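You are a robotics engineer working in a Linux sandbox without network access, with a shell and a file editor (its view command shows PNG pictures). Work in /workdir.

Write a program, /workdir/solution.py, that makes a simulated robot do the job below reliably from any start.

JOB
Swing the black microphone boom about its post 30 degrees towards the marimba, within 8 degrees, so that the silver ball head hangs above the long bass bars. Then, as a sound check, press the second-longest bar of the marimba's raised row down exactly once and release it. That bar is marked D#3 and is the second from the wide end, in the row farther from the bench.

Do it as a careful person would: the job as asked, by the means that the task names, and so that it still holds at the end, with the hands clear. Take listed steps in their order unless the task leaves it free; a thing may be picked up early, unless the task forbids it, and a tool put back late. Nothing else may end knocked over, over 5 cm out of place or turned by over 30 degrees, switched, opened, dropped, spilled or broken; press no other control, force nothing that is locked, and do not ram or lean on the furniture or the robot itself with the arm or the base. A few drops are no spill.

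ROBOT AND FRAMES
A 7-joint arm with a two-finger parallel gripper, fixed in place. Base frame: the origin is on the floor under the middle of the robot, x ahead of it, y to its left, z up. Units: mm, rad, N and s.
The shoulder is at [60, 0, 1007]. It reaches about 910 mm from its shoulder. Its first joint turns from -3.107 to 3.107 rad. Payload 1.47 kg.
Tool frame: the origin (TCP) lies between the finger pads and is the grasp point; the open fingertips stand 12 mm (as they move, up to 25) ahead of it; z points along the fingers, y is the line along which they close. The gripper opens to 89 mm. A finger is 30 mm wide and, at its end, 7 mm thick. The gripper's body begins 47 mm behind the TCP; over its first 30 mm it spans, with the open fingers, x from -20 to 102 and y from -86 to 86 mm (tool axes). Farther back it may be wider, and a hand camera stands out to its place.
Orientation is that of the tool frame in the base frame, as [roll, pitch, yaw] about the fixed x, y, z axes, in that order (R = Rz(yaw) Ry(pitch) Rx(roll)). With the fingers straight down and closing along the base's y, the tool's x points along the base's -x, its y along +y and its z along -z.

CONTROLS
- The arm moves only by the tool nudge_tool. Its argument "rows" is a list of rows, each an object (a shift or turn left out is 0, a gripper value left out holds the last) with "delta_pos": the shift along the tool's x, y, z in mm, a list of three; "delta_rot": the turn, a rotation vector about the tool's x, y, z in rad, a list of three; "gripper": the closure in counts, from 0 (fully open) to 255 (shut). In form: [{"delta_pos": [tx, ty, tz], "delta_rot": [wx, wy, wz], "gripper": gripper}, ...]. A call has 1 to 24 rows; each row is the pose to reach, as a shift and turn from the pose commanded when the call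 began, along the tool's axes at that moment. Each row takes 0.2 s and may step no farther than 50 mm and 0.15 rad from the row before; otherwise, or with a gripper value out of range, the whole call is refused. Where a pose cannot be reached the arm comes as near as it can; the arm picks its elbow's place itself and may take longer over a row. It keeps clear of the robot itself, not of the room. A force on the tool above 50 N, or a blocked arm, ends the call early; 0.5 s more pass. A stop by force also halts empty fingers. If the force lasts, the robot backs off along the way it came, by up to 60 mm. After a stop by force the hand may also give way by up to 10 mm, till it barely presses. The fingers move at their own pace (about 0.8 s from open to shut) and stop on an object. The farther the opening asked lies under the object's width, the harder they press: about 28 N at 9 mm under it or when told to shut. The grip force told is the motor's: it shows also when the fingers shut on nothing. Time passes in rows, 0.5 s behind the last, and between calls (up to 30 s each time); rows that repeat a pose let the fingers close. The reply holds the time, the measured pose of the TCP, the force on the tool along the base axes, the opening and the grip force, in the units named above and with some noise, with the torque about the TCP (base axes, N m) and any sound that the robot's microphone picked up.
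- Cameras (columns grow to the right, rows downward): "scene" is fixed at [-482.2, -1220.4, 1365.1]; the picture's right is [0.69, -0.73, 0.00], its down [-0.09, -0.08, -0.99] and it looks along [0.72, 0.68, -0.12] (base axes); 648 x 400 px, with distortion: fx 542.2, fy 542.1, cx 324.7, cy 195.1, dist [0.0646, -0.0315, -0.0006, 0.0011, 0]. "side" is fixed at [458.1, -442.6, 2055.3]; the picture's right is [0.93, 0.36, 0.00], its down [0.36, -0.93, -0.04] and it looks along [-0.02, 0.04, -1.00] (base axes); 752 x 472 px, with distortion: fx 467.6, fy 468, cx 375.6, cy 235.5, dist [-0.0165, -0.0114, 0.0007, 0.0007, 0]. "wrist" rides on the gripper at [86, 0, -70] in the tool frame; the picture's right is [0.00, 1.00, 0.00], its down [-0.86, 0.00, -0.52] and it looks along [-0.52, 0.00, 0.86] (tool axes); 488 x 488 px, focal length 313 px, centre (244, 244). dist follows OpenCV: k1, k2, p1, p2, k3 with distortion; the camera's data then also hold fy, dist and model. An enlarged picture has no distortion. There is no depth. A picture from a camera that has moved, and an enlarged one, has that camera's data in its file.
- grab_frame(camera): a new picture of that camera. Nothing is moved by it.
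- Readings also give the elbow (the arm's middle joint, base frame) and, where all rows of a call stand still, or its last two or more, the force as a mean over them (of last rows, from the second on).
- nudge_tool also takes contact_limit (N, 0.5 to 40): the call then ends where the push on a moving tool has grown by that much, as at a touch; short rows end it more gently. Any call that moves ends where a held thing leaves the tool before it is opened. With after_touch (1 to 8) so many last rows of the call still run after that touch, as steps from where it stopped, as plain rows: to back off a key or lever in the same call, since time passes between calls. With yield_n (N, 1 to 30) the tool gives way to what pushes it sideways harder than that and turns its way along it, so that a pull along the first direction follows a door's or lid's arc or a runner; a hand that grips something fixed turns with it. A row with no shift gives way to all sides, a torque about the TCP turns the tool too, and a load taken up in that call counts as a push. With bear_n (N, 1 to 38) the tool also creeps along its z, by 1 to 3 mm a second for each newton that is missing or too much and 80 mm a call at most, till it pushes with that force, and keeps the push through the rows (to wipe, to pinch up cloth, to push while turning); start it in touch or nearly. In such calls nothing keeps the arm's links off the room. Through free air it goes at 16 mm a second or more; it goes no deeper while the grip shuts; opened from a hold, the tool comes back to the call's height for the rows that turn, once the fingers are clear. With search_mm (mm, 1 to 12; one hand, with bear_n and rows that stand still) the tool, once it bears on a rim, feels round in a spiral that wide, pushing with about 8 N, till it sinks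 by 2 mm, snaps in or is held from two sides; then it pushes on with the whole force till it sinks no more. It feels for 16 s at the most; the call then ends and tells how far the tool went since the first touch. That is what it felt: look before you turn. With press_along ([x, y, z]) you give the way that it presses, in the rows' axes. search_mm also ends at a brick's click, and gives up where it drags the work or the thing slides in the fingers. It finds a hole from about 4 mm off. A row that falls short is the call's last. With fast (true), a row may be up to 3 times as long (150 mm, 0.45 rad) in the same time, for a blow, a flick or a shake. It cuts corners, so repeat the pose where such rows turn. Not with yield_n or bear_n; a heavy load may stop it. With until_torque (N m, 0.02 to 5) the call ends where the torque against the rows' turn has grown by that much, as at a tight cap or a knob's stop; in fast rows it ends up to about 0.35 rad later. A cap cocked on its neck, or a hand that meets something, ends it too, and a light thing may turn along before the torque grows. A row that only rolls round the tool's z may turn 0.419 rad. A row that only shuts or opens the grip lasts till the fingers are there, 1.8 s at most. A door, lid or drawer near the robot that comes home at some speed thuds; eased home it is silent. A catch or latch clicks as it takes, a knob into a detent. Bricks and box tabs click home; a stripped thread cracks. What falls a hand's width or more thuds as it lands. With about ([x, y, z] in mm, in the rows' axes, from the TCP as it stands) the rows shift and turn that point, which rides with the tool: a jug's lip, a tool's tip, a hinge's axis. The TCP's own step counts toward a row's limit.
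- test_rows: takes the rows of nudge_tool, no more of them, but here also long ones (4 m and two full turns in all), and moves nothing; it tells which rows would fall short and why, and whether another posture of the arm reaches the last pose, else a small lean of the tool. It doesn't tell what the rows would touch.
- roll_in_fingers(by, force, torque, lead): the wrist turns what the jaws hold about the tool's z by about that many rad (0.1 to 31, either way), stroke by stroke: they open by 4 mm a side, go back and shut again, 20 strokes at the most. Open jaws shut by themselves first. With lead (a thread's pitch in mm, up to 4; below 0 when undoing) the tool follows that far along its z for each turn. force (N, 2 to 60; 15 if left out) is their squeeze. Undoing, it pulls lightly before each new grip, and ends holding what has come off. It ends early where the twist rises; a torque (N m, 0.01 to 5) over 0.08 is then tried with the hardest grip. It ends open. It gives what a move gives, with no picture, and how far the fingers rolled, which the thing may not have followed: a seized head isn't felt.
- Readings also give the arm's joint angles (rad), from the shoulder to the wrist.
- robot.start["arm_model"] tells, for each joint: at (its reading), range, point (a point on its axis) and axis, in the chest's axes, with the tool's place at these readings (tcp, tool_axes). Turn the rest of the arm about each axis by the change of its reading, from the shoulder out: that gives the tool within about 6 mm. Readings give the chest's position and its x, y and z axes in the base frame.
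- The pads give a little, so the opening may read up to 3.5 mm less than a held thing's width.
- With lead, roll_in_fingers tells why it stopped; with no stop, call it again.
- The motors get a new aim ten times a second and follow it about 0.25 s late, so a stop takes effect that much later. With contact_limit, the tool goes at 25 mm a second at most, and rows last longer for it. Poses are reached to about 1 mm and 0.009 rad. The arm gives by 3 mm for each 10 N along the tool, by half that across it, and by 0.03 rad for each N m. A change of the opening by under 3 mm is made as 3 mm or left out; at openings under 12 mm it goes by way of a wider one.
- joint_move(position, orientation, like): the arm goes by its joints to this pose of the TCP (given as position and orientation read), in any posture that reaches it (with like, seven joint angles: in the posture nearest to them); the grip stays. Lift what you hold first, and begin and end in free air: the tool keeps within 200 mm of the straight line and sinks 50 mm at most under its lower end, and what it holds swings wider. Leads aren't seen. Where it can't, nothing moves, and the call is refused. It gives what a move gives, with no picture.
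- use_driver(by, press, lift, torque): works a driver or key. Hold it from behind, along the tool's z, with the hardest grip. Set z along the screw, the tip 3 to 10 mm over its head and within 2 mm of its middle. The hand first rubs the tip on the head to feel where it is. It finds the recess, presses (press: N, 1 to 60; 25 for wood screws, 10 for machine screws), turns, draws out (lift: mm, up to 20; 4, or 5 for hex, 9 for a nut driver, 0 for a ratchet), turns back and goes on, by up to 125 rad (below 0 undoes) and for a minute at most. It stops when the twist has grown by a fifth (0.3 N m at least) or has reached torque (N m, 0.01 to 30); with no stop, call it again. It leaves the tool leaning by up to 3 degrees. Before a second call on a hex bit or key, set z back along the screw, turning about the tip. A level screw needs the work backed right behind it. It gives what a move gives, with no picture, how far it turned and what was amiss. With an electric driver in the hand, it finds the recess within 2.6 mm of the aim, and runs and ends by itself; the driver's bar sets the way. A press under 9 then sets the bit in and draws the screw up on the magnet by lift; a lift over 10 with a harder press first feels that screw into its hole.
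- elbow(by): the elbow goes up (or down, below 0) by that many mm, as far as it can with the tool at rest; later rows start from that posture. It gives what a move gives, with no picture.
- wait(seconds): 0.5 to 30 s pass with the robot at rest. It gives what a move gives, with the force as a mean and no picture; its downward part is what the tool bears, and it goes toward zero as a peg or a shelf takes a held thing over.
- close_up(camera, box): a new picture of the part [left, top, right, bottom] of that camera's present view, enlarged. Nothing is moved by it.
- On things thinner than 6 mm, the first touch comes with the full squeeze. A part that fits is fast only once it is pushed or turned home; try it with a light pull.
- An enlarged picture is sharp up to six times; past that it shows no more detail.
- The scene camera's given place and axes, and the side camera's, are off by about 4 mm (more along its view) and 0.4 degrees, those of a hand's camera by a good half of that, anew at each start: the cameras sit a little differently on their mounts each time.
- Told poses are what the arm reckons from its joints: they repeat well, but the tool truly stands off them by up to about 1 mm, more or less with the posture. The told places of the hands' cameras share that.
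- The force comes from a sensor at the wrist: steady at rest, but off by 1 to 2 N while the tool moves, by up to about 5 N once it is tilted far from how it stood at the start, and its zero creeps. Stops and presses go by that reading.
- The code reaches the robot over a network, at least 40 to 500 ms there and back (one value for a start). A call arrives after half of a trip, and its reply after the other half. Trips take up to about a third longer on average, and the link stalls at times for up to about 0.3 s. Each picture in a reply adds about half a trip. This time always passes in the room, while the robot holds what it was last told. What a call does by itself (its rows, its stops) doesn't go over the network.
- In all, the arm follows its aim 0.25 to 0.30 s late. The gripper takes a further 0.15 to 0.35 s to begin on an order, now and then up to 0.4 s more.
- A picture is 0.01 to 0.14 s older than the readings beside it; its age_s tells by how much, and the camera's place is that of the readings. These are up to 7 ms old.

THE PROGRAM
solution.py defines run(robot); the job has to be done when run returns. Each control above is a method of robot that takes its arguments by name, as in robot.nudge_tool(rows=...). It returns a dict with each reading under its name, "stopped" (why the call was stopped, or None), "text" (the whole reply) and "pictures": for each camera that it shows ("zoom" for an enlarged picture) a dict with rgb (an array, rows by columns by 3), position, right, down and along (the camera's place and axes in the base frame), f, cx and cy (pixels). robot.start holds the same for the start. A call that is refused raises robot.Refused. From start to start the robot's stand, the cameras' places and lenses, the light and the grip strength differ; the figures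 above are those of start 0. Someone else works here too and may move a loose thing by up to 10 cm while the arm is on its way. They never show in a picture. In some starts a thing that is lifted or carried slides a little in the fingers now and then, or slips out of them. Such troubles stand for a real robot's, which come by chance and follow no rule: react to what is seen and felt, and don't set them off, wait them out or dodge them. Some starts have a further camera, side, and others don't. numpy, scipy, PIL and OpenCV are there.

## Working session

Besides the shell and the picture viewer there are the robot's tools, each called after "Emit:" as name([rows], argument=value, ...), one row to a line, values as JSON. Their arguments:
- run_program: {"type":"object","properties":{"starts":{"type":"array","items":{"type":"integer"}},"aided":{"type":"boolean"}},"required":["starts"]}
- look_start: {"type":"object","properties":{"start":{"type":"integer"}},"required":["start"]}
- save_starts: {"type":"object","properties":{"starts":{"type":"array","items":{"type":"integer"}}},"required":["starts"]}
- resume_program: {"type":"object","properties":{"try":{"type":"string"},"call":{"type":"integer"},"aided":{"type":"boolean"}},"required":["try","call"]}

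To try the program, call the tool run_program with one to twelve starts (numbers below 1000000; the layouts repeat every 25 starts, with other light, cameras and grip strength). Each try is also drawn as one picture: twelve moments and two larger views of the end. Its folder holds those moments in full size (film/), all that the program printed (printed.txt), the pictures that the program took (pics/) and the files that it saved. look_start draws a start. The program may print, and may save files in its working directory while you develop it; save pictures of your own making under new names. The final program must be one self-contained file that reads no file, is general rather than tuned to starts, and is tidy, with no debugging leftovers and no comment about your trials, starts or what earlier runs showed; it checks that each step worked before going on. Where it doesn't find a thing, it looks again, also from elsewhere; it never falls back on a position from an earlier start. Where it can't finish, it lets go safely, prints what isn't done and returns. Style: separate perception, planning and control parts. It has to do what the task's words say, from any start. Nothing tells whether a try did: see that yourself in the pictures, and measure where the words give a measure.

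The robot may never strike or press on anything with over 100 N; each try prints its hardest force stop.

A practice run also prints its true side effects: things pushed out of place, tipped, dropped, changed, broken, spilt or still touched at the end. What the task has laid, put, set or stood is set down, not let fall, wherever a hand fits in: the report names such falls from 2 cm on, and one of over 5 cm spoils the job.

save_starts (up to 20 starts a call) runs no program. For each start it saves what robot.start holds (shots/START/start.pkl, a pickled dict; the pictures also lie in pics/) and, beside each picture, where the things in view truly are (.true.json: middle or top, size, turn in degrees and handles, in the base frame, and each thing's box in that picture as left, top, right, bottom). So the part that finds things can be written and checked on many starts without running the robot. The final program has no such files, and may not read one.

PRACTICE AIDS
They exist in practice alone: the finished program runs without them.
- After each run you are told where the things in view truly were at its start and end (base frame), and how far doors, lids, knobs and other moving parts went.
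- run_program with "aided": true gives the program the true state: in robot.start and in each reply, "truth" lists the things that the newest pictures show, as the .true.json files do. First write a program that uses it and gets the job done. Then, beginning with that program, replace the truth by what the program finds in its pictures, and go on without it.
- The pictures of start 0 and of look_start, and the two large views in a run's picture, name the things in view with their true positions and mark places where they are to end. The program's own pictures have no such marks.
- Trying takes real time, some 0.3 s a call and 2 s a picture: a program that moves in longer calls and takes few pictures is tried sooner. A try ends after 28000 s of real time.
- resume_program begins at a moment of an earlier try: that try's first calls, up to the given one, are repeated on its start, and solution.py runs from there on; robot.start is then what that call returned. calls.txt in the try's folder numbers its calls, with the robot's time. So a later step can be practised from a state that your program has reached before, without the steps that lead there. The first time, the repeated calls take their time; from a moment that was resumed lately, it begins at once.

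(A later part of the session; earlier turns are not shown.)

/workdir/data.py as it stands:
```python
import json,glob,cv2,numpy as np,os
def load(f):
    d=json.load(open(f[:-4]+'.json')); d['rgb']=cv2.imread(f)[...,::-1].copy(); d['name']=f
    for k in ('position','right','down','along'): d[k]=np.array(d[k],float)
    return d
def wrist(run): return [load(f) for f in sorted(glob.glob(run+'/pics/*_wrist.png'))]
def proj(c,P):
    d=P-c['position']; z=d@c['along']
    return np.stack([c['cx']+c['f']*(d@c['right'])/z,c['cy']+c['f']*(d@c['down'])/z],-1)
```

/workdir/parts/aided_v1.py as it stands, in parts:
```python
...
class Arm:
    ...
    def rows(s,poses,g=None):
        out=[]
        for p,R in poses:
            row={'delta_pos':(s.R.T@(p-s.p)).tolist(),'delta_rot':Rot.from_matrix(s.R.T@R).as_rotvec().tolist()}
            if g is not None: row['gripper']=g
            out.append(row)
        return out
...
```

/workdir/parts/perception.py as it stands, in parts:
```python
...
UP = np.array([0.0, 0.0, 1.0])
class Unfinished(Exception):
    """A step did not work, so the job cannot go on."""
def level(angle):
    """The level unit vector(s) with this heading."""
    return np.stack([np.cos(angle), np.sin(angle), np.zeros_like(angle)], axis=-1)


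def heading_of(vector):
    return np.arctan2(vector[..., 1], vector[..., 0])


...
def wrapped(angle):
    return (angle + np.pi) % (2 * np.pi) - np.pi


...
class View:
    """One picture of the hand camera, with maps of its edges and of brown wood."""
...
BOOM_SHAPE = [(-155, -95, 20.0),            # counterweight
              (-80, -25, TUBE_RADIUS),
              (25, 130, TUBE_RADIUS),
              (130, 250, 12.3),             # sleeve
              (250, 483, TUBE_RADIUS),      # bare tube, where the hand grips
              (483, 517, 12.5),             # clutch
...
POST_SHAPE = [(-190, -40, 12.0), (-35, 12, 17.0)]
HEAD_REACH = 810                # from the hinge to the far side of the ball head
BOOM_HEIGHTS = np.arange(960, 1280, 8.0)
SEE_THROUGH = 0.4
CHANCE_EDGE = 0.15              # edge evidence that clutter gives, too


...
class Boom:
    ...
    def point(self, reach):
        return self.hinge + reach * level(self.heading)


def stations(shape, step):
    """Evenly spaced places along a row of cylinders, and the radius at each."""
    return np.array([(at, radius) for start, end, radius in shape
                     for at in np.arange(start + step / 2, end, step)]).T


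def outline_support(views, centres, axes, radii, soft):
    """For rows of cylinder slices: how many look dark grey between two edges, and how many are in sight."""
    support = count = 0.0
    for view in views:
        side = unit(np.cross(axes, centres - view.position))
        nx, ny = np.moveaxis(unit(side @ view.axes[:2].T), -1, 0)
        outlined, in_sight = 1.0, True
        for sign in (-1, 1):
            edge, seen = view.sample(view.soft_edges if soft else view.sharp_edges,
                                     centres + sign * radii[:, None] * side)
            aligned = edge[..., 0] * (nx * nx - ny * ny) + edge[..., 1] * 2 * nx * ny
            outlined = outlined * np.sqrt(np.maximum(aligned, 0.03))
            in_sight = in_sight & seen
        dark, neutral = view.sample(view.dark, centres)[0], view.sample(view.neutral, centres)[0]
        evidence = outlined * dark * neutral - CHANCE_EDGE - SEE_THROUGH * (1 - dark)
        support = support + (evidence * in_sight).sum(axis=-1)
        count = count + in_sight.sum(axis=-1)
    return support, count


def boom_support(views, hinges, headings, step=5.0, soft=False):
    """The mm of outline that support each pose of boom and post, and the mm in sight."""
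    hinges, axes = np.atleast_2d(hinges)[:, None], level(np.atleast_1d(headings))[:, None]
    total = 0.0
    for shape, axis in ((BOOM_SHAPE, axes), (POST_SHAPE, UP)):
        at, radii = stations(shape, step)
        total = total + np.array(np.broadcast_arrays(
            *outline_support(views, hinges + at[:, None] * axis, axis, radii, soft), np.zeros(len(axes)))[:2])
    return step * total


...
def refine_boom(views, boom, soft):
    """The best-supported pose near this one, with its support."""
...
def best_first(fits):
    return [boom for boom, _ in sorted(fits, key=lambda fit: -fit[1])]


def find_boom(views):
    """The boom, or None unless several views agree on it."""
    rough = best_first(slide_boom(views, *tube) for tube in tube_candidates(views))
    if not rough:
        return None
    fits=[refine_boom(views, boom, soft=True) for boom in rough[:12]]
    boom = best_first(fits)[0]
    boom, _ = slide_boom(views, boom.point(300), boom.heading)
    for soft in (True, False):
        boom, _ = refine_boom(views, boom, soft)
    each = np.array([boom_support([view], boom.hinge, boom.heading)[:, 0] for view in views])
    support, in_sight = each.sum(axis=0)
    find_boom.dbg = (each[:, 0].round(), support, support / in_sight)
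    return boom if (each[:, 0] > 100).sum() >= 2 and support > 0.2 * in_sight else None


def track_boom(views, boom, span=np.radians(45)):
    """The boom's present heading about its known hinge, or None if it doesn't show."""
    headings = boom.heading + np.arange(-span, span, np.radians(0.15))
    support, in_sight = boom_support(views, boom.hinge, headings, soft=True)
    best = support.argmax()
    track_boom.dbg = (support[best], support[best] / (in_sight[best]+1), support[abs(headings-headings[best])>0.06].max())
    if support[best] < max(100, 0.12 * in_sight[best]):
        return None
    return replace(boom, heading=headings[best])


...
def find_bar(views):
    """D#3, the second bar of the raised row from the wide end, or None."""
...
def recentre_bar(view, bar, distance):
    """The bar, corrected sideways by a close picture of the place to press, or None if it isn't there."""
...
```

View /workdir/start0/pics/000_scene.png

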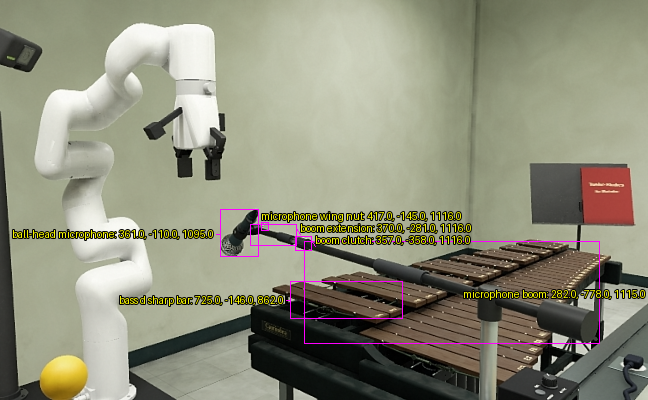

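```bash
cd /workdir && ls runs/005_start12 && python -c "
import pickle,numpy as np
np.set_printoptions(precision=2,suppress=True,linewidth=200)
st=pickle.load(open('shots/0/start.pkl','rb')); print(st['arm_model'])
for s in range(25):
    st=pickle.load(open(f'shots/{s}/start.pkl','rb')); print(s,st['position'],np.array(st['orientation']),np.array(st['joint angles']),st['elbow'])
"; cut -c1-330 runs/005_start12/printed.txt | head -70
```

```text
calls.txt
film
film.png
pics
printed.txt
solution.py
truth.json
{'at': [-1.35822, -0.31241, 0.01379, 1.39295, 0.00314, 2.06106, 1.79682], 'range': [[-3.05433, 3.05433], [-2.02458, 2.05949], [-3.05433, 3.05433], [-0.05236, 3.15905], [-3.05433, 3.05433], [-1.65806, 3.10669], [-3.05433, 3.05433]], 'point': [[60.0, 0.0, 0.0], [60.0, 0.0, 0.0], [41.0, 88.1, 278.8], [52.2, 39.4, 294.9], [112.6, -219.3, 524.6], [112.6, -219.3, 524.6], [129.6, -293.4, 427.6]], 'axis': [[0.0, 0.0, 1.0], [0.9775, 0.211, 0.0], [-0.0649, 0.3005, 0.9516], [0.9746, 0.2238, -0.0042], [0.1993, -0.8594, 0.4709], [0.9743, 0.2252, -0.0015], [-0.0015, -0.0004, -1.0]], 'slides': [False, False, False, False, False, False, False], 'tcp': [129.4, -293.5, 277.8], 'tool_axes': [[-1.0, -0.001, 0.0015], [-0.001, 1.0, -0.0004], [-0.0015, -0.0004, -1.0]]}
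0 [129.3, -293.6, 1284.8] [-3.14 -0.   -3.14] [-1.36 -0.31  0.01  1.39  0.    2.06  1.8 ] [52.1, 38.8, 1302.0]
1 [242.7, -209.2, 1284.8] [ 3.14  0.   -3.14] [-0.85 -0.38  0.    1.45  0.    2.08  2.29] [20.0, 46.0, 1297.9]
2 [299.4, -114.3, 1285.4] [-3.14  0.    3.14] [-1.63 -0.6   0.54  1.45  0.36  2.19  2.19] [95.0, 125.1, 1274.8]
3 [-1.3, -320.1, 1284.9] [ 3.14 -0.   -3.14] [-1.61 -0.24 -0.11  1.32 -0.03  2.05  1.41] [55.1, 18.0, 1304.0]
4 [296.3, 121.7, 1284.9] [ 3.14  0.   -3.14] [ 1.26 -0.49 -0.41  1.47 -0.22  2.12 -2.36] [50.1, -97.1, 1288.0]
5 [220.6, -232.6, 1285.0] [-3.14  0.    3.14] [-0.96 -0.37 -0.    1.44 -0.    2.07  2.18] [27.0, 46.1, 1299.1]
6 [230.8, -222.3, 1285.0] [ 3.14  0.   -3.14] [-0.92 -0.38  0.    1.44  0.    2.07  2.23] [24.9, 46.0, 1299.0]
7 [282.4, -152.2, 1319.0] [ 3.14  0.   -3.14] [-0.63 -0.31  0.02  1.25  0.01  2.2   2.53] [29.1, 24.0, 1302.0]
8 [302.9, -102.7, 1285.4] [3.14 0.   3.14] [-1.65 -0.62  0.55  1.45  0.39  2.2   2.2 ] [98.0, 131.0, 1272.1]
9 [225.8, -227.6, 1285.3] [3.14 0.   3.14] [-0.95 -0.37  0.    1.44  0.    2.07  2.2 ] [25.9, 46.9, 1299.2]
10 [317.2, 45.8, 1284.6] [-3.14 -0.   -3.14] [-1.52 -0.8   0.56  1.41  0.58  2.36  2.47] [79.1, 181.0, 1242.1]
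11 [107.1, -301.6, 1285.2] [-3.14  0.    3.14] [-1.41 -0.3  -0.    1.38 -0.    2.06  1.73] [53.9, 35.9, 1302.0]
12 [-33.1, -318.6, 1285.1] [-3.14  0.    3.14] [-1.83 -0.22 -0.02  1.31 -0.01  2.05  1.29] [61.9, 12.1, 1303.9]
13 [346.1, 158.1, 1318.6] [3.14 0.   3.14] [ 1.07 -0.14 -0.45  1.08 -0.08  2.19 -2.56] [81.9, -7.0, 1304.0]
14 [290.3, -136.0, 1284.2] [-3.14 -0.    3.14] [-0.68 -0.41  0.09  1.47  0.04  2.08  2.56] [9.1, 48.0, 1296.0]
15 [204.3, -246.9, 1285.2] [-3.14  0.   -3.14] [-1.05 -0.36  0.    1.43  0.    2.07  2.1 ] [32.9, 46.9, 1300.0]
16 [270.2, 171.8, 1306.2] [3.14 0.   3.14] [ 0.88 -0.34 -0.11  1.33 -0.05  2.15 -2.4 ] [33.2, -42.3, 1299.9]
17 [81.3, -310.1, 1284.9] [3.14 0.   3.14] [-1.47 -0.28 -0.02  1.37 -0.01  2.06  1.65] [56.0, 30.9, 1303.0]
18 [95.7, -306.0, 1284.8] [-3.14  0.    3.14] [-1.44 -0.29 -0.01  1.38 -0.01  2.06  1.69] [54.9, 34.0, 1303.0]
19 [271.0, 171.1, 1285.2] [ 3.14  0.   -3.14] [ 0.87 -0.41 -0.11  1.46 -0.05  2.08 -2.39] [21.0, -54.8, 1297.1]
20 [-15.0, -320.2, 1284.8] [-3.14  0.    3.14] [-1.73 -0.23 -0.05  1.32 -0.01  2.05  1.36] [60.0, 15.1, 1304.2]
21 [325.0, 217.3, 1285.3] [-3.14  0.    3.14] [ 0.73 -0.18 -0.04  1.27 -0.01  2.05 -2.45] [60.1, -1.9, 1305.0]
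22 [110.8, -300.4, 1313.6] [-3.14  0.    3.14] [-1.35 -0.22 -0.04  1.19 -0.01  2.17  1.75] [54.9, 11.1, 1303.8]
23 [288.7, -210.7, 1285.2] [ 3.14  0.   -3.14] [-0.51 -0.29 -0.16  1.36 -0.05  2.06  2.45] [26.8, 8.9, 1303.0]
24 [299.8, -114.3, 1312.8] [ 3.14  0.   -3.14] [-0.68 -0.35  0.14  1.31  0.06  2.18  2.62] [25.0, 37.1, 1300.1]
t 1.0 p [ -33. -318. 1335.] err [ 0.1  0.6 -0.1] F [-0.3, 0.2, -0.5] T [-0.03, -0.05, 0.0] w 88.8 0.1 q [-1.81 -0.03 -0.04  0.9  -0.    2.27  1.29] el [47.9, -40.8, 1302.1] None []
polar [  -1.86  331.32 1335.     -0.     -0.      1.29] [  -1.31  400.   1440.     -0.     -0.91   -0.  ]
t 5.5 p [ 164.2 -386.8 1440.2] err [ 0.67 -0.43  0.2 ] F [0.1, 0.1, -0.3] T [-0.05, -0.04, 0.07] w 88.8 0.0 q [-1.44 -0.5   0.06  1.53  0.09  1.21 -0.06] el [50.9, 95.0, 1289.2] None []
polar [  -1.31  400.59 1440.2     0.     -0.91   -0.  ] [  -0.87  520.   1440.      0.     -0.91    0.  ]
t 7.9 p [ 393.9 -398.6 1440.4] err [-0.35 -0.26  0.4 ] F [0.1, -0.7, -0.4] T [0.02, -0.04, 0.11] w 88.8 0.0 q [-1.21 -0.15  0.28  1.23  0.08  1.15 -0.04] el [76.0, -2.0, 1304.0] None []
polar [  -0.87  519.97 1440.4     0.     -0.91    0.01] [  -0.44  400.   1440.      0.     -0.91   -0.  ]
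t 10.1 p [ 421.9 -169.6 1438.9] err [-0.62 -0.55 -1.1 ] F [-0.2, -0.9, -0.2] T [0.07, -0.06, 0.15] w 88.8 0.1 q [-1.05 -0.54  0.28  1.51  0.39  1.27 -0.25] el [19.0, 100.0, 1284.0] None []
polar [  -0.44  399.67 1438.9    -0.     -0.9    -0.01] [   0.    520.   1440.      0.     -0.91    0.  ]
t 12.3 p [ 578.6    0.3 1442. ] err [-1.4  0.3  2. ] F [0.1, -0.8, -0.1] T [0.07, 0.0, 0.13] w 88.8 0.0 q [-0.96 -0.21  0.74  1.22  0.29  1.17 -0.14] el [75.9, 38.9, 1302.0] None []
polar [   0.    518.6  1442.     -0.     -0.91   -0.  ] [   0.44  400.   1440.     -0.     -0.91    0.  ]
t 14.5 p [ 423.6  168.3 1438.9] err [ 1.08 -0.75 -1.1 ] F [0.2, -0.9, -0.4] T [0.11, -0.04, 0.12] w 88.8 0.1 q [-0.59 -0.63  0.41  1.51  0.7   1.37 -0.42] el [-39.9, 90.9, 1272.1] None []
polar [   0.43  400.66 1438.9     0.     -0.92   -0.  ] [   0.87  520.   1440.     -0.     -0.91   -0.  ]
t 16.8 p [ 392.7  398.5 1439.9] err [-1.55  0.16 -0.1 ] F [-0.1, -0.9, -0.2] T [0.11, 0.0, 0.07] w 88.8 0.0 q [-0.66 -0.39  0.98  1.18  0.69  1.29 -0.32] el [18.8, 87.0, 1289.1] None []
polar [   0.88  519.13 1439.9    -0.01   -0.9     0.  ] [   1.31  400.   1440.      0.     -0.91    0.  ]
t 19.0 p [ 164.1  385.1 1439.9] err [ 0.57 -1.27 -0.1 ] F [0.0, -0.9, -0.2] T [0.11, 0.01, 0.03] w 88.8 0.1 q [-0.01 -0.7   0.45  1.48  0.93  1.52 -0.52] el [-93.0, 24.1, 1260.8] None []
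polar [   1.31  398.92 1439.9     0.01   -0.91   -0.  ] [  -1.14  571.41 1316.3     0.69   -0.47    0.6 ]
t 23.9 p [ 554.4  -25.9 1373.1] err [0.39 1.14 1.87] F [-0.1, -0.3, 0.0] T [0.03, 0.0, 0.04] w 88.8 0.0 q [-0.63 -0.16  0.29  1.32  0.58  1.4   0.12] el [71.0, 9.9, 1304.0] None []
t 28.0 p [ 295.6 -519.7 1316.3] err [-1.01  0.42  0.  ] F [0.1, -0.8, -0.2] T [0.08, -0.02, 0.13] w 88.8 0.2 q [-1.31  0.22 -0.2   1.04  0.85  1.59  0.4 ] el [80.0, -113.0, 1282.1] None []
t 29.8 p [ 296.4 -520.1 1197.2] err [-0.21  0.02  0.9 ] F [0.0, -0.8, 0.0] T [0.09, 0.0, 0.13] w 88.8 0.1 q [-1.24  0.07 -0.2   1.56  0.83  1.3   0.17] el [73.0, -70.0, 1296.0] None []
t 35.4 p [ 385.1 -536.9 1113.7] err [ 0.67 -1.25 -2.3 ] F [0.0, -0.9, -0.5] T [0.08, -0.06, 0.14] w 88.8 0.0 q [-1.12  0.18 -0.12  1.65  0.89  1.03  0.14] el [99.0, -97.1, 1286.0] None []
t 37.2 p [ 384.6 -536.1 1115.4] err [-0.5  0.8  1.7] F [0.1, -0.7, 0.7] T [0.25, -0.02, 0.12] w 17.2 28.4 q [-1.12  0.18 -0.12  1.65  0.89  1.03  0.14] el [98.9, -95.9, 1285.9] None []
t 39.8 p [ 446.9 -552.8 1115.3] err [ 0.18 -0.42 -0.7 ] F [0.0, -1.0, 0.3] T [0.12, 0.18, 0.14] w 17.6 27.4 q [-1.    0.24 -0.1   1.61  0.82  0.78  0.39] el [121.0, -103.9, 1279.1] None []
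t 42.5 p [ 504.3 -579.7 1115.6] err [-0.86 -0.04 -0.4 ] F [-0.7, -2.3, -3.3] T [0.12, 0.15, 0.1] w 17.2 27.8 q [-0.87  0.39 -0.14  1.45  0.68  0.63  0.69] el [157.0, -125.9, 1259.1] None []
t 45.1 p [ 558.5 -617.6 1115.4] err [ 0.53 -0.92 -0.6 ] F [-2.6, -2.4, -3.4] T [0.01, -0.11, 0.13] w 17.6 27.8 q [-0.75  0.63 -0.26  1.13  0.53  0.62  1.07] el [206.2, -156.0, 1214.0] None []
t 47.8 p [ 558.6 -617.9 1115.5] err [ 0.1 -0.3  0.1] F [0.3, -0.5, -0.2] T [0.03, 0.0, 0.06] w 88.8 0.1 q [-0.76  0.63 -0.26  1.13  0.53  0.62  1.06] el [206.2, -156.0, 1214.0] None []
t 49.6 p [ 489.  -558.4 1198.3] err [-0.68  0.92  2.  ] F [0.2, -0.7, -0.3] T [0.05, -0.02, 0.1] w 88.8 0.0 q [-0.7   0.27 -0.31  1.43  0.45  0.68  1.07] el [146.1, -92.9, 1276.1] None []
t 51.0 p [ 488.8 -558.2 1297.5] err [-0.2  0.2 -0.8] F [0.0, -0.3, 0.1] T [0.03, -0.02, 0.08] w 88.8 0.2 q [-0.76  0.39 -0.34  0.97  0.43  1.02  1.18] el [163.0, -121.0, 1258.8] None []
polar [  -0.92  703.89 1297.5     0.18   -0.81    1.36] [  -0.89  480.   1440.      0.     -0.91   -0.  ]
t 54.5 p [ 361.  -373.  1439.2] err [-0.56  0.45 -0.8 ] F [-0.1, -0.5, -0.2] T [0.02, -0.04, 0.09] w 88.8 0.0 q [-0.56 -0.29 -0.23  1.37 -0.13  1.14  0.07] el [24.0, 9.1, 1302.0] None []
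polar [  -0.89  479.3  1439.2     0.01   -0.91   -0.  ] [  -0.51  420.   1440.      0.     -0.91   -0.  ]
t 56.4 p [ 425.6 -205.7 1440.1] err [-0.45  0.23  0.1 ] F [0.3, -0.6, -0.4] T [0.04, -0.04, 0.09] w 88.8 0.0 q [-0.41 -0.45 -0.05  1.5  -0.07  1.18  0.04] el [-14.9, 28.9, 1293.9] None []
polar [  -0.51  419.49 1440.1    -0.     -0.91   -0.  ] [  -0.13  520.   1440.     -0.     -0.91   -0.  ]
t 58.5 p [ 575.6  -69.4 1440.4] err [ 0.22 -0.25  0.4 ] F [0.1, -1.0, -0.2] T [0.08, -0.03, 0.16] w 88.8 0.0 q [-0.24 -0.13  0.08  1.22  0.03  1.16 -0.01] el [74.2, 1.0, 1303.9] None []
polar [  -0.13  520.25 1440.4     0.     -0.9     0.  ] [  -0.15  642.74 1151.15    0.08   -0.52   -0.15]
t 61.7 p [ 695.6  -95.8 1151.5] err [0.06 0.16 0.35] F [-0.3, -0.6, -0.3] T [0.08, -0.06, 0.07] w 88.8 0.1 q [-0.23  0.19  0.06  1.48  0.1   0.96 -0.21] el [164.0, -20.9, 1285.2] None []
t 63.7 p [ 775.3  -97.2 1051.4] err [-0.24 -1.2   0.25] F [0.3, -0.3, 0.1] T [0.04, 0.05, 0.04] w 88.8 0.1 q [-0.19  0.49  0.05  1.35  0.07  0.79 -0.18] el [240.1, -32.0, 1242.0] None []
t 66.3 p [775.7 -96.9 930. ] err [ 0.16 -0.9  -1.15] F [0.2, -0.6, -0.1] T [0.08, 0.04, 0.06] w 0.0 23.0 q [-0.23  0.58  0.11  1.57  0.04  0.48 -0.18] el [259.1, -42.0, 1224.0] None []
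t 68.0 p [775.7 -95.8 909.5] err [0.16 0.2  0.35] F [-0.3, -0.6, 0.0] T [0.07, -0.05, 0.06] w 0.0 22.3 q [-0.23  0.6   0.11  1.58  0.04  0.45 -0.19] el [265.1, -43.1, 1217.9] None []
P [775.9, -95.7, 906.4] [0.3, -0.5, -0.1] [0.07, 0.03, 0.06] None ["joints allow a turn about the tool's z of"] [-0.0]
P [774.9, -95.4, 903.5] [0.0, -1.0, -0.2] [0.12, -0.02, 0.09] None ["joints allow a turn about the tool's z of"] [-0.0]
P [775.2, -95.6, 900.5] [-0.2, -0.6, 0.3] [0.07, 0.0, 0.06] None ["joints allow a turn about the tool's z of"] [-0.0]
P [775.3, -95.5, 897.4] [0.1, -0.7, -0.3] [0.09, 0.0, 0.06] None ["joints allow a turn about the tool's z of"] [0.0]
P [775.4, -95.8, 896.4] [0.1, -0.7, 2.2] [0.08, -0.05, 0.06] None ["joints allow a turn about the tool's z of"] [0.6]
P [775.6, -95.9, 895.4] [-2.0, -0.4, 5.0] [0.1, 0.07, 0.06] None ["joints allow a turn about the tool's z of"] [1.3]
P [775.9, -95.8, 894.8] [-3.0, -0.3, 7.5] [0.11, 0.09, 0.06] None ["joints allow a turn about the tool's z of"] [1.9]
P [776.1, -95.8, 894.3] [-3.1, -0.6, 9.6] [0.12, 0.08, 0.08] None ["joints allow a turn about the tool's z of"] [2.5]
P [776.0, -95.8, 893.5] [-4.8, -0.4, 12.4] [0.13, 0.13, 0.08] None ["joints allow a turn about the tool's z of"] [3.1]
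P [776.0, -95.8, 893.0] [-5.9, -0.4, 14.4] [0.15, 0.16, 0.09] None ["joints allow a turn about the tool's z of"] [3.7]
P [776.2, -95.7, 892.6] [-7.4, -0.2, 17.0] [0.16, 0.21, 0.09] None ["joints allow a turn about the tool's z of"] [4.3]
P [776.7, -95.7, 891.7] [-8.0, 0.5, 19.5] [0.08, 0.24, 0.05] None ["joints allow a turn about the tool's z of"] [4.9]
P [777.4, -96.1, 891.6] [-9.5, 0.6, 22.0] [0.1, 0.24, 0.06] None ["joints allow a turn about the tool's z of"] [5.0]
P [777.5, -96.1, 891.6] [-10.5, 0.8, 25.1] [0.07, 0.31, 0.04] None ["joints allow a turn about the tool's z of"] [5.0]
P [777.9, -95.9, 891.8] [-12.0, 1.2, 27.8] [0.05, 0.3, 0.04] None ["joints allow a turn about the tool's z of"] [5.0]
P [777.8, -95.9, 891.8] [-12.4, 1.5, 30.7] [0.1, 0.32, 0.05] None ["joints allow a turn about the tool's z of"] [5.0]
P [777.8, -95.9, 891.7] [-14.3, 1.7, 33.9] [0.11, 0.35, 0.06] None ["joints allow a turn about the tool's z of"] [5.0]
t: 82.3
position: [777.8, -95.9, 891.7]
orientation: [3.135, -0.55, 0.004]
contact_force: [-14.3, 1.7, 33.9]
torque: [0.11, 0.35, 0.06]
width: 0.0
gripper_force: 21.9
joint angles: [-0.234, 0.634, 0.11, 1.604, 0.038, 0.365, -0.194]
elbow: [270.9, -44.1, 1212.1]
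joints allow a turn about the tool's z of: [3.84, -3.491]
chest position: [-1.1, 0.2, 1007.1]
chest axes: [[1.0, 0.0, 0.0012], [0.0, 1.0, -0.0002], [-0.0012, 0.0002, 1.0]]
t 84.2 p [ 776.9  -96.3 1016.5] err [  1.36  -0.3  -34.65] F [0.3, -1.0, -0.7] T [0.13, 0.0, 0.09] w 0.0 22.7 q [-0.23  0.52  0.1   1.38  0.04  0.76 -0.17] el [248.0, -37.9, 1235.0] None []
t: 84.2
position: [776.9, -96.3, 1016.5]
```

```bash
cd /workdir && cat > solution.py <<'EOF'
import numpy as np
from scipy.spatial.transform import Rotation as Rot
np.set_printoptions(precision=2,suppress=True,linewidth=200)
def ring(az,r,z=1440,tilt=52):
    R=Rot.from_euler('ZY',[az,-np.radians(tilt)]).as_matrix()@np.diag([1.,-1,-1])
    return np.array([60+r*np.cos(az),r*np.sin(az),z]),R
def run(robot):
    r=robot.nudge_tool(rows=[{'delta_pos':[0,0,-50]}])
    S=list(zip([75,50,25,0,-25,-50,-75],[400,520,400,520,400,520,400]))
    if r['position'][1]<0: S=S[::-1]
    for az,rad in S:
        az=np.radians(az); p,R=ring(az,rad)
        try:
            r=robot.joint_move(position=p.tolist(),orientation=Rot.from_matrix(R).as_euler('xyz').tolist(),like=[az,-0.3,0,1.35,0,1.2,0])
            print(r['t'],np.array(r['position'])-p,np.array(r['joint angles']),r['stopped'])
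        except robot.Refused as e:
            print('refused',e)
    print(r['text'])
    r=robot.test_rows(rows=[{'delta_pos':[0,0,100]}]); print({k:v for k,v in r.items() if k!='pictures'})
    r=robot.test_rows(rows=[{'delta_pos':[0,0,100]},{'delta_pos':[0,0,800]}]); print({k:v for k,v in r.items() if k!='pictures'})
EOF
```

```text
(no output)
```

Emit:
run_program(starts=[10,4])

```text
start 10: the program ran to its end; ended at 18 s after 10 calls; force stops 0; side effects: none; picture: runs/008_start10/film.png
truly, at the start (base frame, mm): microphone boom middle [821.0, -421.0, 1115.0], turned to 25.0 degrees (shut 0.0, open 100.0); bass d sharp bar middle [687.0, 339.0, 862.0], slid to -0.0 (shut 0.0, open 5.0); ball-head microphone middle [403.0, 107.0, 1095.0], turned to 40.0 degrees (shut 0.0, open 70.0); microphone wing nut middle [468.0, 122.0, 1116.0], turned to -0.0 degrees (shut 0.0, open 90.0); boom extension middle [531.0, -8.0, 1116.0], slid to -0.0 (shut 0.0, open 200.0); boom clutch middle [576.0, -71.0, 1116.0], turned to 0.0 degrees (shut 0.0, open 90.0)
truly, at the end (base frame, mm): microphone boom middle [821.0, -421.0, 1115.0], turned to 25.0 degrees (shut 0.0, open 100.0); bass d sharp bar middle [687.0, 339.0, 862.0], slid to -0.0 (shut 0.0, open 5.0)
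truly, parts that move: microphone boom turns from 0 (shut) to 100 (open) degrees: 25 at the start, 25 to 25 on the way, 25 at the end; bass d sharp bar slides from 0 (shut) to 5 (open) mm: -0 at the start, -0 to -0 on the way, -0 at the end; ball-head microphone turns from 0 (shut) to 70 (open) degrees: 40 at the start, 40 to 40 on the way, 40 at the end; microphone wing nut turns from 0 (shut) to 90 (open) degrees: -0 at the start, -0 to -0 on the way, -0 at the end; boom extension slides from 0 (shut) to 200 (open) mm: -0 at the start, -0 to -0 on the way, -0 at the end; boom clutch turns from 0 (shut) to 90 (open) degrees: 0 at the start, 0 to 0 on the way, 0 at the end
5.4 [0.17 0.13 0.  ] [ 1.27 -0.5   0.02  1.53  0.02  1.21 -0.02] None
7.0 [ 0.35  0.16 -0.4 ] [ 1.04 -0.13 -0.14  1.22 -0.04  1.16  0.02] None
8.7 [-0.22 -0.45 -0.2 ] [ 0.42 -0.5   0.01  1.53  0.01  1.2  -0.  ] None
10.6 [ 0.  -0.3  0.2] [-0.1  -0.14  0.08  1.22  0.02  1.15 -0.01] None
12.8 [0.58 0.55 0.  ] [-0.42 -0.5  -0.01  1.53 -0.01  1.2   0.01] None
15.4 [-0.05  1.44  0.4 ] [-1.   -0.14  0.11  1.22  0.03  1.16 -0.01] None
16.9 [-0.93  2.47  0.4 ] [-1.34 -0.51  0.02  1.54  0.02  1.2  -0.01] None
t: 16.9
position: [162.6, -383.9, 1440.4]
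orientation: [-3.14, -0.915, -1.309]
contact_force: [0.7, 0.1, -0.5]
torque: [-0.04, 0.05, -0.08]
width: 88.9
gripper_force: 0.2
joint angles: [-1.342, -0.513, 0.016, 1.543, 0.023, 1.196, -0.014]
elbow: [39.0, 95.9, 1288.0]
chest position: [-0.1, -0.0, 1007.1]
chest axes: [[1.0, 0.0, 0.0], [0.0, 1.0, 0.0], [0.0, 0.0, 1.0]]
{'stopped': None, 'text': 'every row is in reach', 'every row is in reach': ''}
{'stopped': None, 'text': 'would fall short: row 2 (row 2: the arm is stretched; short by 200.0 mm and 0.0 rad; no clear posture reaches the last pose from here)', 'would fall short': 'row 2 (row 2: the arm is stretched; short by 200.0 mm and 0.0 rad; no clear posture reaches the last pose from here)'}

start 4: the program ran to its end; ended at 14 s after 10 calls; force stops 0; side effects: none; picture: runs/008_start4/film.png
truly, at the start (base frame, mm): microphone boom middle [821.0, -421.0, 1115.0], turned to 25.0 degrees (shut 0.0, open 100.0); bass d sharp bar middle [687.0, 339.0, 862.0], slid to -0.0 (shut 0.0, open 5.0); ball-head microphone middle [403.0, 107.0, 1095.0], turned to 40.0 degrees (shut 0.0, open 70.0); microphone wing nut middle [468.0, 122.0, 1116.0], turned to -0.0 degrees (shut 0.0, open 90.0); boom extension middle [531.0, -8.0, 1116.0], slid to -0.0 (shut 0.0, open 200.0); boom clutch middle [576.0, -71.0, 1116.0], turned to 0.0 degrees (shut 0.0, open 90.0)
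truly, at the end (base frame, mm): microphone boom middle [821.0, -421.0, 1115.0], turned to 25.0 degrees (shut 0.0, open 100.0); bass d sharp bar middle [687.0, 339.0, 862.0], slid to -0.0 (shut 0.0, open 5.0)
truly, parts that move: microphone boom turns from 0 (shut) to 100 (open) degrees: 25 at the start, 25 to 25 on the way, 25 at the end; bass d sharp bar slides from 0 (shut) to 5 (open) mm: -0 at the start, -0 to -0 on the way, -0 at the end; ball-head microphone turns from 0 (shut) to 70 (open) degrees: 40 at the start, 40 to 40 on the way, 40 at the end; microphone wing nut turns from 0 (shut) to 90 (open) degrees: -0 at the start, -0 to -0 on the way, -0 at the end; boom extension slides from 0 (shut) to 200 (open) mm: -0 at the start, -0 to -0 on the way, -0 at the end; boom clutch turns from 0 (shut) to 90 (open) degrees: 0 at the start, 0 to 0 on the way, 0 at the end
4.4 [-0.73 -0.37 -0.6 ] [ 1.25 -0.5   0.03  1.54  0.04  1.2  -0.02] None
5.8 [ 0.65 -0.54 -0.9 ] [ 1.02 -0.14 -0.13  1.22 -0.03  1.16  0.01] None
8.1 [ 0.18  0.05 -0.1 ] [ 0.43 -0.5   0.01  1.53  0.01  1.2  -0.01] None
9.6 [ 0.  -0.4  0. ] [-0.09 -0.14  0.07  1.23  0.03  1.15 -0.02] None
11.0 [-0.22  0.45  0.2 ] [-0.42 -0.5  -0.01  1.54 -0.01  1.2   0.01] None
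12.7 [-0.25  0.04 -0.3 ] [-1.01 -0.14  0.11  1.23  0.03  1.15 -0.02] None
14.0 [-0.63  0.17 -0.3 ] [-1.34 -0.5   0.01  1.53  0.02  1.21 -0.01] None
t: 14.0
position: [162.9, -386.2, 1439.7]
orientation: [-3.136, -0.905, -1.314]
contact_force: [0.6, -0.1, -0.4]
torque: [-0.08, 0.03, -0.05]
width: 88.9
gripper_force: 0.0
joint angles: [-1.34, -0.503, 0.014, 1.531, 0.023, 1.208, -0.012]
elbow: [39.1, 93.0, 1288.9]
chest position: [-0.1, 0.1, 1007.1]
chest axes: [[1.0, 0.0, 0.0], [0.0, 1.0, 0.0001], [0.0, -0.0001, 1.0]]
{'stopped': None, 'text': 'every row is in reach', 'every row is in reach': ''}
{'stopped': None, 'text': 'would fall short: row 2 (row 2: the arm is stretched; short by 201.0 mm and 0.0 rad; no clear posture reaches the last pose from here)', 'would fall short': 'row 2 (row 2: the arm is stretched; short by 201.0 mm and 0.0 rad; no clear posture reaches the last pose from here)'}
```

```bash
cd /workdir && python - <<'EOF'
import re,glob,ast,numpy as np
np.set_printoptions(precision=1,suppress=True,linewidth=220)
for f in sorted(glob.glob('runs/005*/printed.txt')):
    rows=[re.findall(r'\[([^\]]*)\]',l) for l in open(f) if l.startswith('P ')]
    z=np.array([float(r[0].split(',')[2]) for r in rows]); F=np.array([float(r[1].split(',')[2]) for r in rows]); s=np.array([float(r[-1] or 'nan') for r in rows])
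    print(f); print(' z',z-890); print(' F',F); print(' s',s)
EOF
```

```text
runs/005_start0/printed.txt
 z [15.3 12.5  9.3  6.4  5.6  5.   4.4  3.6  2.8  1.9  1.3  1.1  1.1  1.1  1.1]
 F [ 0.   0.   0.4  0.2  2.7  5.5  7.7 10.6 13.8 16.5 18.8 21.5 25.3 28.7 32.6]
 s [-0.  -0.  -0.  -0.   0.6  1.3  1.9  2.7  3.5  4.2  4.7  5.   5.   5.   5. ]
runs/005_start10/printed.txt
 z [15.6 12.6  9.9  6.7  5.6  5.1  4.4  3.8  2.8  2.4  1.7  1.3  1.1  1.1  1. ]
 F [ 0.   0.3  0.2  0.1  2.8  5.5  7.8 10.5 13.5 15.9 18.6 21.6 25.1 28.8 32.7]
 s [-0.  -0.  -0.  -0.   0.6  1.4  1.9  2.6  3.4  3.9  4.6  5.   5.   5.   5. ]
runs/005_start12/printed.txt
 z [16.4 13.5 10.5  7.4  6.4  5.4  4.8  4.3  3.5  3.   2.6  1.7  1.6  1.6  1.8  1.8  1.7]
 F [-0.1 -0.2  0.3 -0.3  2.2  5.   7.5  9.6 12.4 14.4 17.  19.5 22.  25.1 27.8 30.7 33.9]
 s [-0.  -0.  -0.   0.   0.6  1.3  1.9  2.5  3.1  3.7  4.3  4.9  5.   5.   5.   5.   5. ]
runs/005_start2/printed.txt
 z [15.8 12.8  9.5  7.1  6.1  5.4  4.6  3.9  2.9  2.1  1.6  1.6  1.6  1.5]
 F [-0.4 -0.2 -0.2 -0.1  2.7  5.6  9.  11.8 15.1 18.1 21.  25.2 29.3 33.4]
 s [-0.  -0.  -0.  -0.   0.7  1.5  2.3  3.   3.8  4.5  5.   5.   5.   5. ]
runs/005_start4/printed.txt
 z [15.7 13.4 10.3  7.5  5.8  5.2  4.4  3.4  3.   2.1  1.5  1.4  1.4  1.3  1.2]
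 F [ 0.  -0.3 -0.1 -0.2  2.4  4.9  7.7 11.2 13.4 16.5 19.4 22.8 26.4 29.9 33.1]
 s [-0.  -0.  -0.  -0.   0.6  1.3  2.   2.8  3.4  4.2  4.9  5.   5.   5.   5. ]
runs/005_start8/printed.txt
 z [16.1 13.3 10.2  7.   5.7  4.9  4.3  3.2  2.5  2.   1.2  1.2  1.2  1.2]
 F [ 0.4  0.3  0.6  0.5  3.1  5.9  9.  12.5 15.1 17.8 21.2 25.3 29.2 33.4]
 s [-0.  -0.  -0.  -0.   0.6  1.3  2.2  3.   3.7  4.3  5.   5.   5.   5. ]
```

```bash
cd /workdir && python - <<'EOF'
s=open('parts/perception.py').read()
def sub(a,b):
    global s
    assert s.count(a)==1,a
    s=s.replace(a,b)
sub('''SEE_THROUGH = 0.4
CHANCE_EDGE = 0.15              # edge evidence that clutter gives, too
''','''LIGHT_PENALTY = 0.4             # against a slice of the boom that shows light, not black
CHANCE_EDGE = 0.15              # edge evidence that any clutter gives
''')
sub('SEE_THROUGH * (1 - dark)','LIGHT_PENALTY * (1 - dark)')
sub('''    total = 0.0
    for shape, axis in ((BOOM_SHAPE, axes), (POST_SHAPE, UP)):
        at, radii = stations(shape, step)
        total = total + np.array(np.broadcast_arrays(
            *outline_support(views, hinges + at[:, None] * axis, axis, radii, soft), np.zeros(len(axes)))[:2])
    return step * total
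''','''    total = np.zeros((2, len(axes)))
    for shape, axis in ((BOOM_SHAPE, axes), (POST_SHAPE, UP)):
        at, radii = stations(shape, step)
        total += outline_support(views, hinges + at[:, None] * axis, axis, radii, soft)
    return step * total
''')
sub('''    fits=[refine_boom(views, boom, soft=True) for boom in rough[:12]]
    boom = best_first(fits)[0]
''','''    boom = best_first(refine_boom(views, boom, soft=True) for boom in rough[:8])[0]
''')
sub('''    find_boom.dbg = (each[:, 0].round(), support, support / in_sight)
''','')
sub('''    track_boom.dbg = (support[best], support[best] / (in_sight[best]+1), support[abs(headings-headings[best])>0.06].max())
''','')
sub('max(100, 0.12 * in_sight[best])','max(60, 0.12 * in_sight[best])')
sub('''def track_boom(views, boom, span=np.radians(45)):
    """The boom's present heading about its known hinge, or None if it doesn't show."""
    headings = boom.heading + np.arange(-span, span, np.radians(0.15))
    support, in_sight = boom_support(views, boom.hinge, headings, soft=True)
''','''def track_boom(view, boom):
    """The boom at its present heading about the known hinge, or None if it doesn't show."""
    headings = boom.heading + np.radians(np.arange(-45, 45, 0.15))
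    support, in_sight = boom_support([view], boom.hinge, headings, soft=True)
''')
sub('''        return self.hinge + reach * level(self.heading)
''','''        return self.hinge + reach * level(self.heading)

    def turn_to(self, heading):
        return wrapped(heading - self.heading)
''')
open('parts/perception2.py','w').write(s)
EOF
cat > parts/rest.py <<'EOF'


# =============================================================================
# Planning
# =============================================================================

SHOULDER = np.array([60.0, 0.0, 1007.0])
SWING = np.radians(30)

# Rounds of pictures, as (bearing in degrees, distance from the shoulder, height, tilt in degrees).
SURVEYS = [
    [(bearing, (400, 520)[i % 2], 1440, 52) for i, bearing in enumerate(range(-75, 76, 25))],
    [(bearing, (580, 440)[i % 2], 1420, 44) for i, bearing in enumerate(range(-88, 89, 22))],
    [(bearing, (360, 480)[i % 2], 1500, 60) for i, bearing in enumerate(range(-88, 89, 22))],
]

GRIP_REACHES = (370, 330, 410, 350)     # from the hinge, one for each attempt
GRIP_TILT = np.radians(48)
STAND_OFF = 120.0

PRESS_DISTANCES = (100, 80, 60)         # from the bar's free end
PRESS_TILT = np.radians(30)
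FINGER_EDGE = np.array([-15.0, 0.0, 25.0])      # lowest edge of the shut, tilted fingers, in tool axes
HAND_CLEARANCE = 160.0                  # from the boom, seen from above


@dataclass(frozen=True)
class Pose:
    position: np.ndarray
    rotation: Rotation

    @property
    def forward(self):
        return self.rotation.apply([0.0, 0.0, 1.0])

    def shifted(self, offset):
        return Pose(self.position + offset, self.rotation)

    def turned(self, centre, angle):
        """This pose carried round the upright axis through the centre."""
        turn = Rotation.from_rotvec(angle * UP)
        return Pose(centre + turn.apply(self.position - centre), turn * self.rotation)

    def way_to(self, other):
        """The shift and the rotation vector that lead to the other pose, in tool axes."""
        back = self.rotation.inv()
        return back.apply(other.position - self.position), (back * other.rotation).as_rotvec()


def bearing_of(point):
    return heading_of(point - SHOULDER)


def outward(direction, point):
    """This direction or its opposite, whichever leads away from the robot at the point."""
    return direction if direction @ (point - SHOULDER) > 0 else -direction


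def tilted(heading, tilt):
    """Fingers down and tilted towards the heading, with the camera on top."""
    return Rotation.from_euler("ZYX", [heading, -tilt, np.pi])


def lookout(bearing, distance=480, height=1440, tilt=np.radians(52)):
    """A pose high above the work, looking outward and down."""
    return Pose(SHOULDER * [1, 1, 0] + distance * level(bearing) + height * UP, tilted(bearing, tilt))


def survey_poses(survey, hand):
    """The round's lookouts, beginning on the hand's side."""
    poses = [lookout(np.radians(bearing), distance, height, np.radians(tilt))
             for bearing, distance, height, tilt in survey]
    return poses if bearing_of(hand.position) < 0 else poses[::-1]


def transit_poses(start, goal, sweep=np.radians(45)):
    """The way to the goal in short arcs over the work."""
    first, last = bearing_of(start.position), bearing_of(goal.position)
    bearings = np.linspace(first, last, int(abs(last - first) / sweep) + 2)
    return [lookout(bearing) for bearing in bearings[1:-1]] + [goal]


def straight_poses(start, goal, step):
    """Evenly spaced poses from just after the start to the goal."""
    shift, turn = start.way_to(goal)
    count = 1 + int(max(np.linalg.norm(shift) / step, np.linalg.norm(turn) / 0.1))
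    return [Pose(start.position + part * (goal.position - start.position),
                 start.rotation * Rotation.from_rotvec(part * turn))
            for part in np.arange(1, count + 1) / count]


def goal_heading(boom, bar):
    """The boom's heading once it is swung towards the bass bars."""
    side = boom.turn_to(heading_of(bar.point(bar.length / 2) - boom.hinge))
    return boom.heading + np.copysign(SWING, side)


def plan_swing(boom, goal, reach):
    """Poses above the bare tube and before it, and the arc from gripping it to the goal heading."""
    along = level(boom.heading)
    forward = outward(np.cross(along, UP), boom.hinge) * np.sin(GRIP_TILT) - UP * np.cos(GRIP_TILT)
    grip = Pose(boom.point(reach), Rotation.from_matrix(np.c_[-along, np.cross(along, forward), forward]))
    before = grip.shifted(-STAND_OFF * forward)
    arc = [grip.turned(boom.hinge, angle) for angle in np.linspace(0, boom.turn_to(goal), 21)]
    return before.shifted(STAND_OFF * UP), before, arc


def press_distance(bar, boom):
    """How far from the bar's free end to press, so that the hand stays clear of the boom."""
    for distance in PRESS_DISTANCES:
        point = bar.point(distance)
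        nearest = boom.point(np.clip((point - boom.hinge) @ level(boom.heading), 0, HEAD_REACH))
        if np.linalg.norm((point - nearest)[:2]) > HAND_CLEARANCE:
            return distance
    raise Unfinished("the boom leaves the hand no room above the bar")


def plan_press(bar, distance):
    """The pose from which the bar is seen closely, and the one in which the shut fingers touch it."""
    point = bar.point(distance)
    across = outward(bar.treble, point)
    rotation = tilted(heading_of(across), PRESS_TILT)
    touch = Pose(point - rotation.apply(FINGER_EDGE), rotation)
    return touch.shifted(255 * UP - 80 * across), touch


# =============================================================================
# Control: the arm
# =============================================================================

OPEN, SHUT = 0, 255
MOST_ROWS = 24
TRANSIT_POSTURE = [-0.3, 0.0, 1.35, 0.0, 1.2, 0.0]      # joints 2 to 7, with the elbow up
CLEAR_HEIGHT = 1330.0           # the hand is well above boom and microphone
TOUCH_LIMIT = 8.0


class Arm:
    """The robot's controls and its latest readings.  Moves tell whether the hand arrived."""

    def __init__(self, robot):
        self.robot = robot
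        self._read(robot.start)

    def _read(self, reply):
        self.pose = Pose(np.array(reply["position"], float), Rotation.from_euler("xyz", reply["orientation"]))
        self.force = np.array(reply["contact_force"], float)
        self.width = reply["width"]
        self.stopped = bool(reply.get("stopped"))

    def _rows(self, poses, **more):
        return [{"delta_pos": shift.tolist(), "delta_rot": turn.tolist(), **more}
                for shift, turn in map(self.pose.way_to, poses)]

    def _is_at(self, pose):
        shift, turn = self.pose.way_to(pose)
        return not self.stopped and np.linalg.norm(shift) < 10 and np.linalg.norm(turn) < 0.06

    def look(self):
        return View(self.robot.grab_frame(camera="wrist")["pictures"]["wrist"])

    def can_follow(self, poses):
        return "fall short" not in self.robot.test_rows(rows=self._rows(poses))["text"]

    def follow(self, poses, **limits):
        for first in range(0, len(poses), MOST_ROWS):
            part = poses[first:first + MOST_ROWS]
            self._read(self.robot.nudge_tool(rows=self._rows(part), **limits))
            if not self._is_at(part[-1]):
                return False
        return True

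    def move(self, goal, step=30.0, **limits):
        return self.follow(straight_poses(self.pose, goal, step), **limits)

    def feel_way(self, goal):
        """Move slowly, and stop at a touch."""
        return self.move(goal, step=8.0, contact_limit=TOUCH_LIMIT)

    def shift(self, offset):
        return self.move(self.pose.shifted(offset))

    def transit(self, goal):
        """Go through free air, by the joints."""
        for pose in transit_poses(self.pose, goal):
            try:
                self._read(self.robot.joint_move(position=pose.position.tolist(),
                                                 orientation=pose.rotation.as_euler("xyz").tolist(),
                                                 like=[float(bearing_of(pose.position)), *TRANSIT_POSTURE]))
            except self.robot.Refused:
                return False
            if self.stopped:
                raise Unfinished("the arm was stopped on its way")
        return self._is_at(goal)

    def set_gripper(self, closure):
        self._read(self.robot.nudge_tool(rows=self._rows([self.pose], gripper=closure)))

    def withdraw(self):
        """Open the hand, back away along the fingers and rise clear of everything."""
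        self.set_gripper(OPEN)
        if self.pose.position[2] < CLEAR_HEIGHT - 10:
            self.shift(-STAND_OFF * self.pose.forward)
            self.shift(max(0.0, CLEAR_HEIGHT - self.pose.position[2]) * UP)


# =============================================================================
# Control: the job
# =============================================================================

SWING_AIM = np.radians(3)       # a larger error is corrected
SWING_TOLERANCE = np.radians(7)
SWING_FORCE_LIMIT = 25.0
TUBE_WIDTHS = (12.0, 22.0)      # openings that show the tube between the fingers

PRESS_ATTEMPTS = 3
PRESS_STEP = 3.0
PRESS_ROOM = 15.0               # the touch is felt for this far above and below the bar's top
PRESS_FELT = 1.5
PRESS_FORCE_LIMIT = 32.0
LEAST_TRAVEL = 2.5              # a bar that sinks less was not pressed


def search(arm, *finders):
    """What each finder sees in a round of pictures; if one sees nothing, more are taken from elsewhere."""
    views, found = [], [None] * len(finders)
    for survey in SURVEYS:
        views += [arm.look() for pose in survey_poses(survey, arm.pose) if arm.transit(pose)]
        if views:
            found = [thing or finder(views) for thing, finder in zip(found, finders)]
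        if all(found):
            return found
    missing = [finder.__name__.replace("find_", "the ") for thing, finder in zip(found, finders) if not thing]
    raise Unfinished("could not find " + " or ".join(missing))


def check_boom(arm, boom):
    """Look where the boom stands now."""
    seen = arm.transit(lookout(bearing_of(boom.point(GRIP_REACHES[0])))) and track_boom(arm.look(), boom)
    return seen or search(arm, find_boom)[0]


def grip_and_turn(arm, boom, goal, reach):
    """Take the boom by its tube, lead it towards the goal heading and let go.  False if it wasn't gripped."""
    above, before, arc = plan_swing(boom, goal, reach)
    if not (arm.transit(above) and arm.can_follow([before, *arc])):
        return False
    seen = track_boom(arm.look(), boom)
    if seen is None or abs(seen.turn_to(boom.heading)) > np.radians(1.5):
        return False
    gripped = False
    if arm.move(before) and arm.feel_way(arc[0]):
        arm.set_gripper(SHUT)
        gripped = TUBE_WIDTHS[0] < arm.width < TUBE_WIDTHS[1]
    if gripped:
        arm.follow(arc[1:], contact_limit=SWING_FORCE_LIMIT)
    arm.withdraw()
    return gripped


def swing_boom(arm, boom, goal):
    """Turn the boom till it is seen to stand at the goal heading."""
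    for reach in GRIP_REACHES:
        if abs(boom.turn_to(goal)) < SWING_AIM:
            break
        if grip_and_turn(arm, boom, goal, reach):
            boom = check_boom(arm, replace(boom, heading=goal))
        else:
            boom, = search(arm, find_boom)
    if abs(boom.turn_to(goal)) > SWING_TOLERANCE:
        raise Unfinished(f"the boom stands {np.degrees(abs(boom.turn_to(goal))):.0f} degrees off its goal")
    return boom


def at_stop(touches):
    """Whether the last few newtons of these (force, height) readings brought the hand no lower."""
    force, height = touches[-1]
    lighter = [earlier for push, earlier in touches if push < force - 6.0]
    return bool(lighter) and lighter[-1] - height < 0.5


def push_down(arm, lowest):
    """Step down, never back, till the bar is at its stop.  Tells how far it sank; None if nothing was met."""
    unloaded, touches = arm.force[2], []
    for _ in range(40):
        arm.shift(-PRESS_STEP * UP)
        force, height = arm.force[2] - unloaded, arm.pose.position[2]
        if force > PRESS_FELT:
            touches.append((force, height))
        if arm.stopped or force > PRESS_FORCE_LIMIT or (at_stop(touches) if touches else height < lowest):
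            break
    return touches[0][1] - touches[-1][1] if touches else None


def stroke(arm, bar, distance):
    """Come down on the bar, press and release it.  Tells how far it sank; None if it wasn't touched."""
    hover, _ = plan_press(bar, distance)
    if not (arm.transit(lookout(bearing_of(hover.position), 520)) and arm.move(hover)):
        return None
    bar = recentre_bar(arm.look(), bar, distance)
    if bar is None:
        return None
    _, touch = plan_press(bar, distance)
    high, low, ready, deepest = (touch.shifted(height * UP) for height in (150, 50, PRESS_ROOM, -PRESS_ROOM))
    if not (arm.can_follow([high, deepest]) and arm.move(high) and arm.move(low)):
        return None
    arm.set_gripper(SHUT)
    if not arm.feel_way(ready):
        raise Unfinished("the fingers met something above the bar")
    travel = push_down(arm, deepest.position[2])
    arm.shift(100 * UP)
    if arm.pose.position[2] < ready.position[2]:
        raise Unfinished("the hand did not come off the bar")
    return travel


def press_bar(arm, bar, boom):
    """Press the bar once.  Only a stroke that did not touch it is tried again."""
    for attempt in range(PRESS_ATTEMPTS):
        if attempt > 0:
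            bar, = search(arm, find_bar)
        travel = stroke(arm, bar, press_distance(bar, boom))
        arm.withdraw()
        if travel is not None:
            if travel < LEAST_TRAVEL:
                raise Unfinished("the bar did not give way")
            return
    raise Unfinished("the fingers did not reach the bar")


def run(robot):
    arm = Arm(robot)
    to_do = ["swing the boom", "press D#3", "check that the boom has stayed"]
    try:
        arm.set_gripper(OPEN)
        arm.shift(50 * UP)
        boom, bar = search(arm, find_boom, find_bar)
        first, goal = boom.heading, goal_heading(boom, bar)
        boom = swing_boom(arm, boom, goal)
        to_do.pop(0)
        press_bar(arm, bar, boom)
        to_do.pop(0)
        boom = swing_boom(arm, check_boom(arm, boom), goal)
        print(f"Done: the boom is swung by {np.degrees(abs(boom.turn_to(first))):.1f} degrees and D#3 was pressed once.")
    except (Unfinished, robot.Refused) as problem:
        print(f"Not done: {', '.join(to_do)} ({problem}).")
        arm.withdraw()
EOF
cat parts/perception2.py parts/rest.py > solution.py && python - <<'EOF'
import sys; sys.path.insert(0,'/workdir')
from solution import *
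import json
from data import wrist
np.set_printoptions(precision=2,suppress=True)
print(tilted(0.3,0.5).as_matrix()-Rotation.from_euler('ZY',[0.3,-0.5]).as_matrix()@np.diag([1,-1,-1]))
V=[View(p) for p in wrist('runs/005_start12')]
b=find_boom(V[1:8]); bar=find_bar(V[1:8]); print(b,bar); g=goal_heading(b,bar); print(np.degrees(g))
a,bf,arc=plan_swing(b,g,370); print(a.position,bf.position,arc[0].position,arc[-1].position, arc[0].rotation.as_matrix())
b2=track_boom(V[10],replace(b,heading=g)); print(b2)
d=press_distance(bar,b2); print(d,[p.position for p in plan_press(bar,d)])
EOF
```

```text
[[ 0. -0.  0.]
 [ 0. -0. -0.]
 [ 0.  0.  0.]]
Boom(hinge=array([ 318.88, -904.75, 1114.01]), heading=np.float64(1.3951918661673959)) Bar(end=array([776.36,   8.07, 863.  ]), inward=array([ 0., -1., -0.]), treble=array([1., 0., 0.]), length=np.float64(376.0), pitch=np.float64(60.0))
49.938605542372976
[ 295.72 -524.86 1314.31] [ 295.72 -524.86 1194.31] [ 383.52 -540.44 1114.01] [ 557.02 -621.57 1114.01] [[-0.17 -0.66  0.73]
 [-0.98  0.12 -0.13]
 [-0.   -0.74 -0.67]]
Boom(hinge=array([ 318.88, -904.75, 1114.01]), heading=np.float64(0.8689750966910982))
100 [array([ 697.03,  -92.07, 1147.15]), array([777.03, -91.93, 892.15])]
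```

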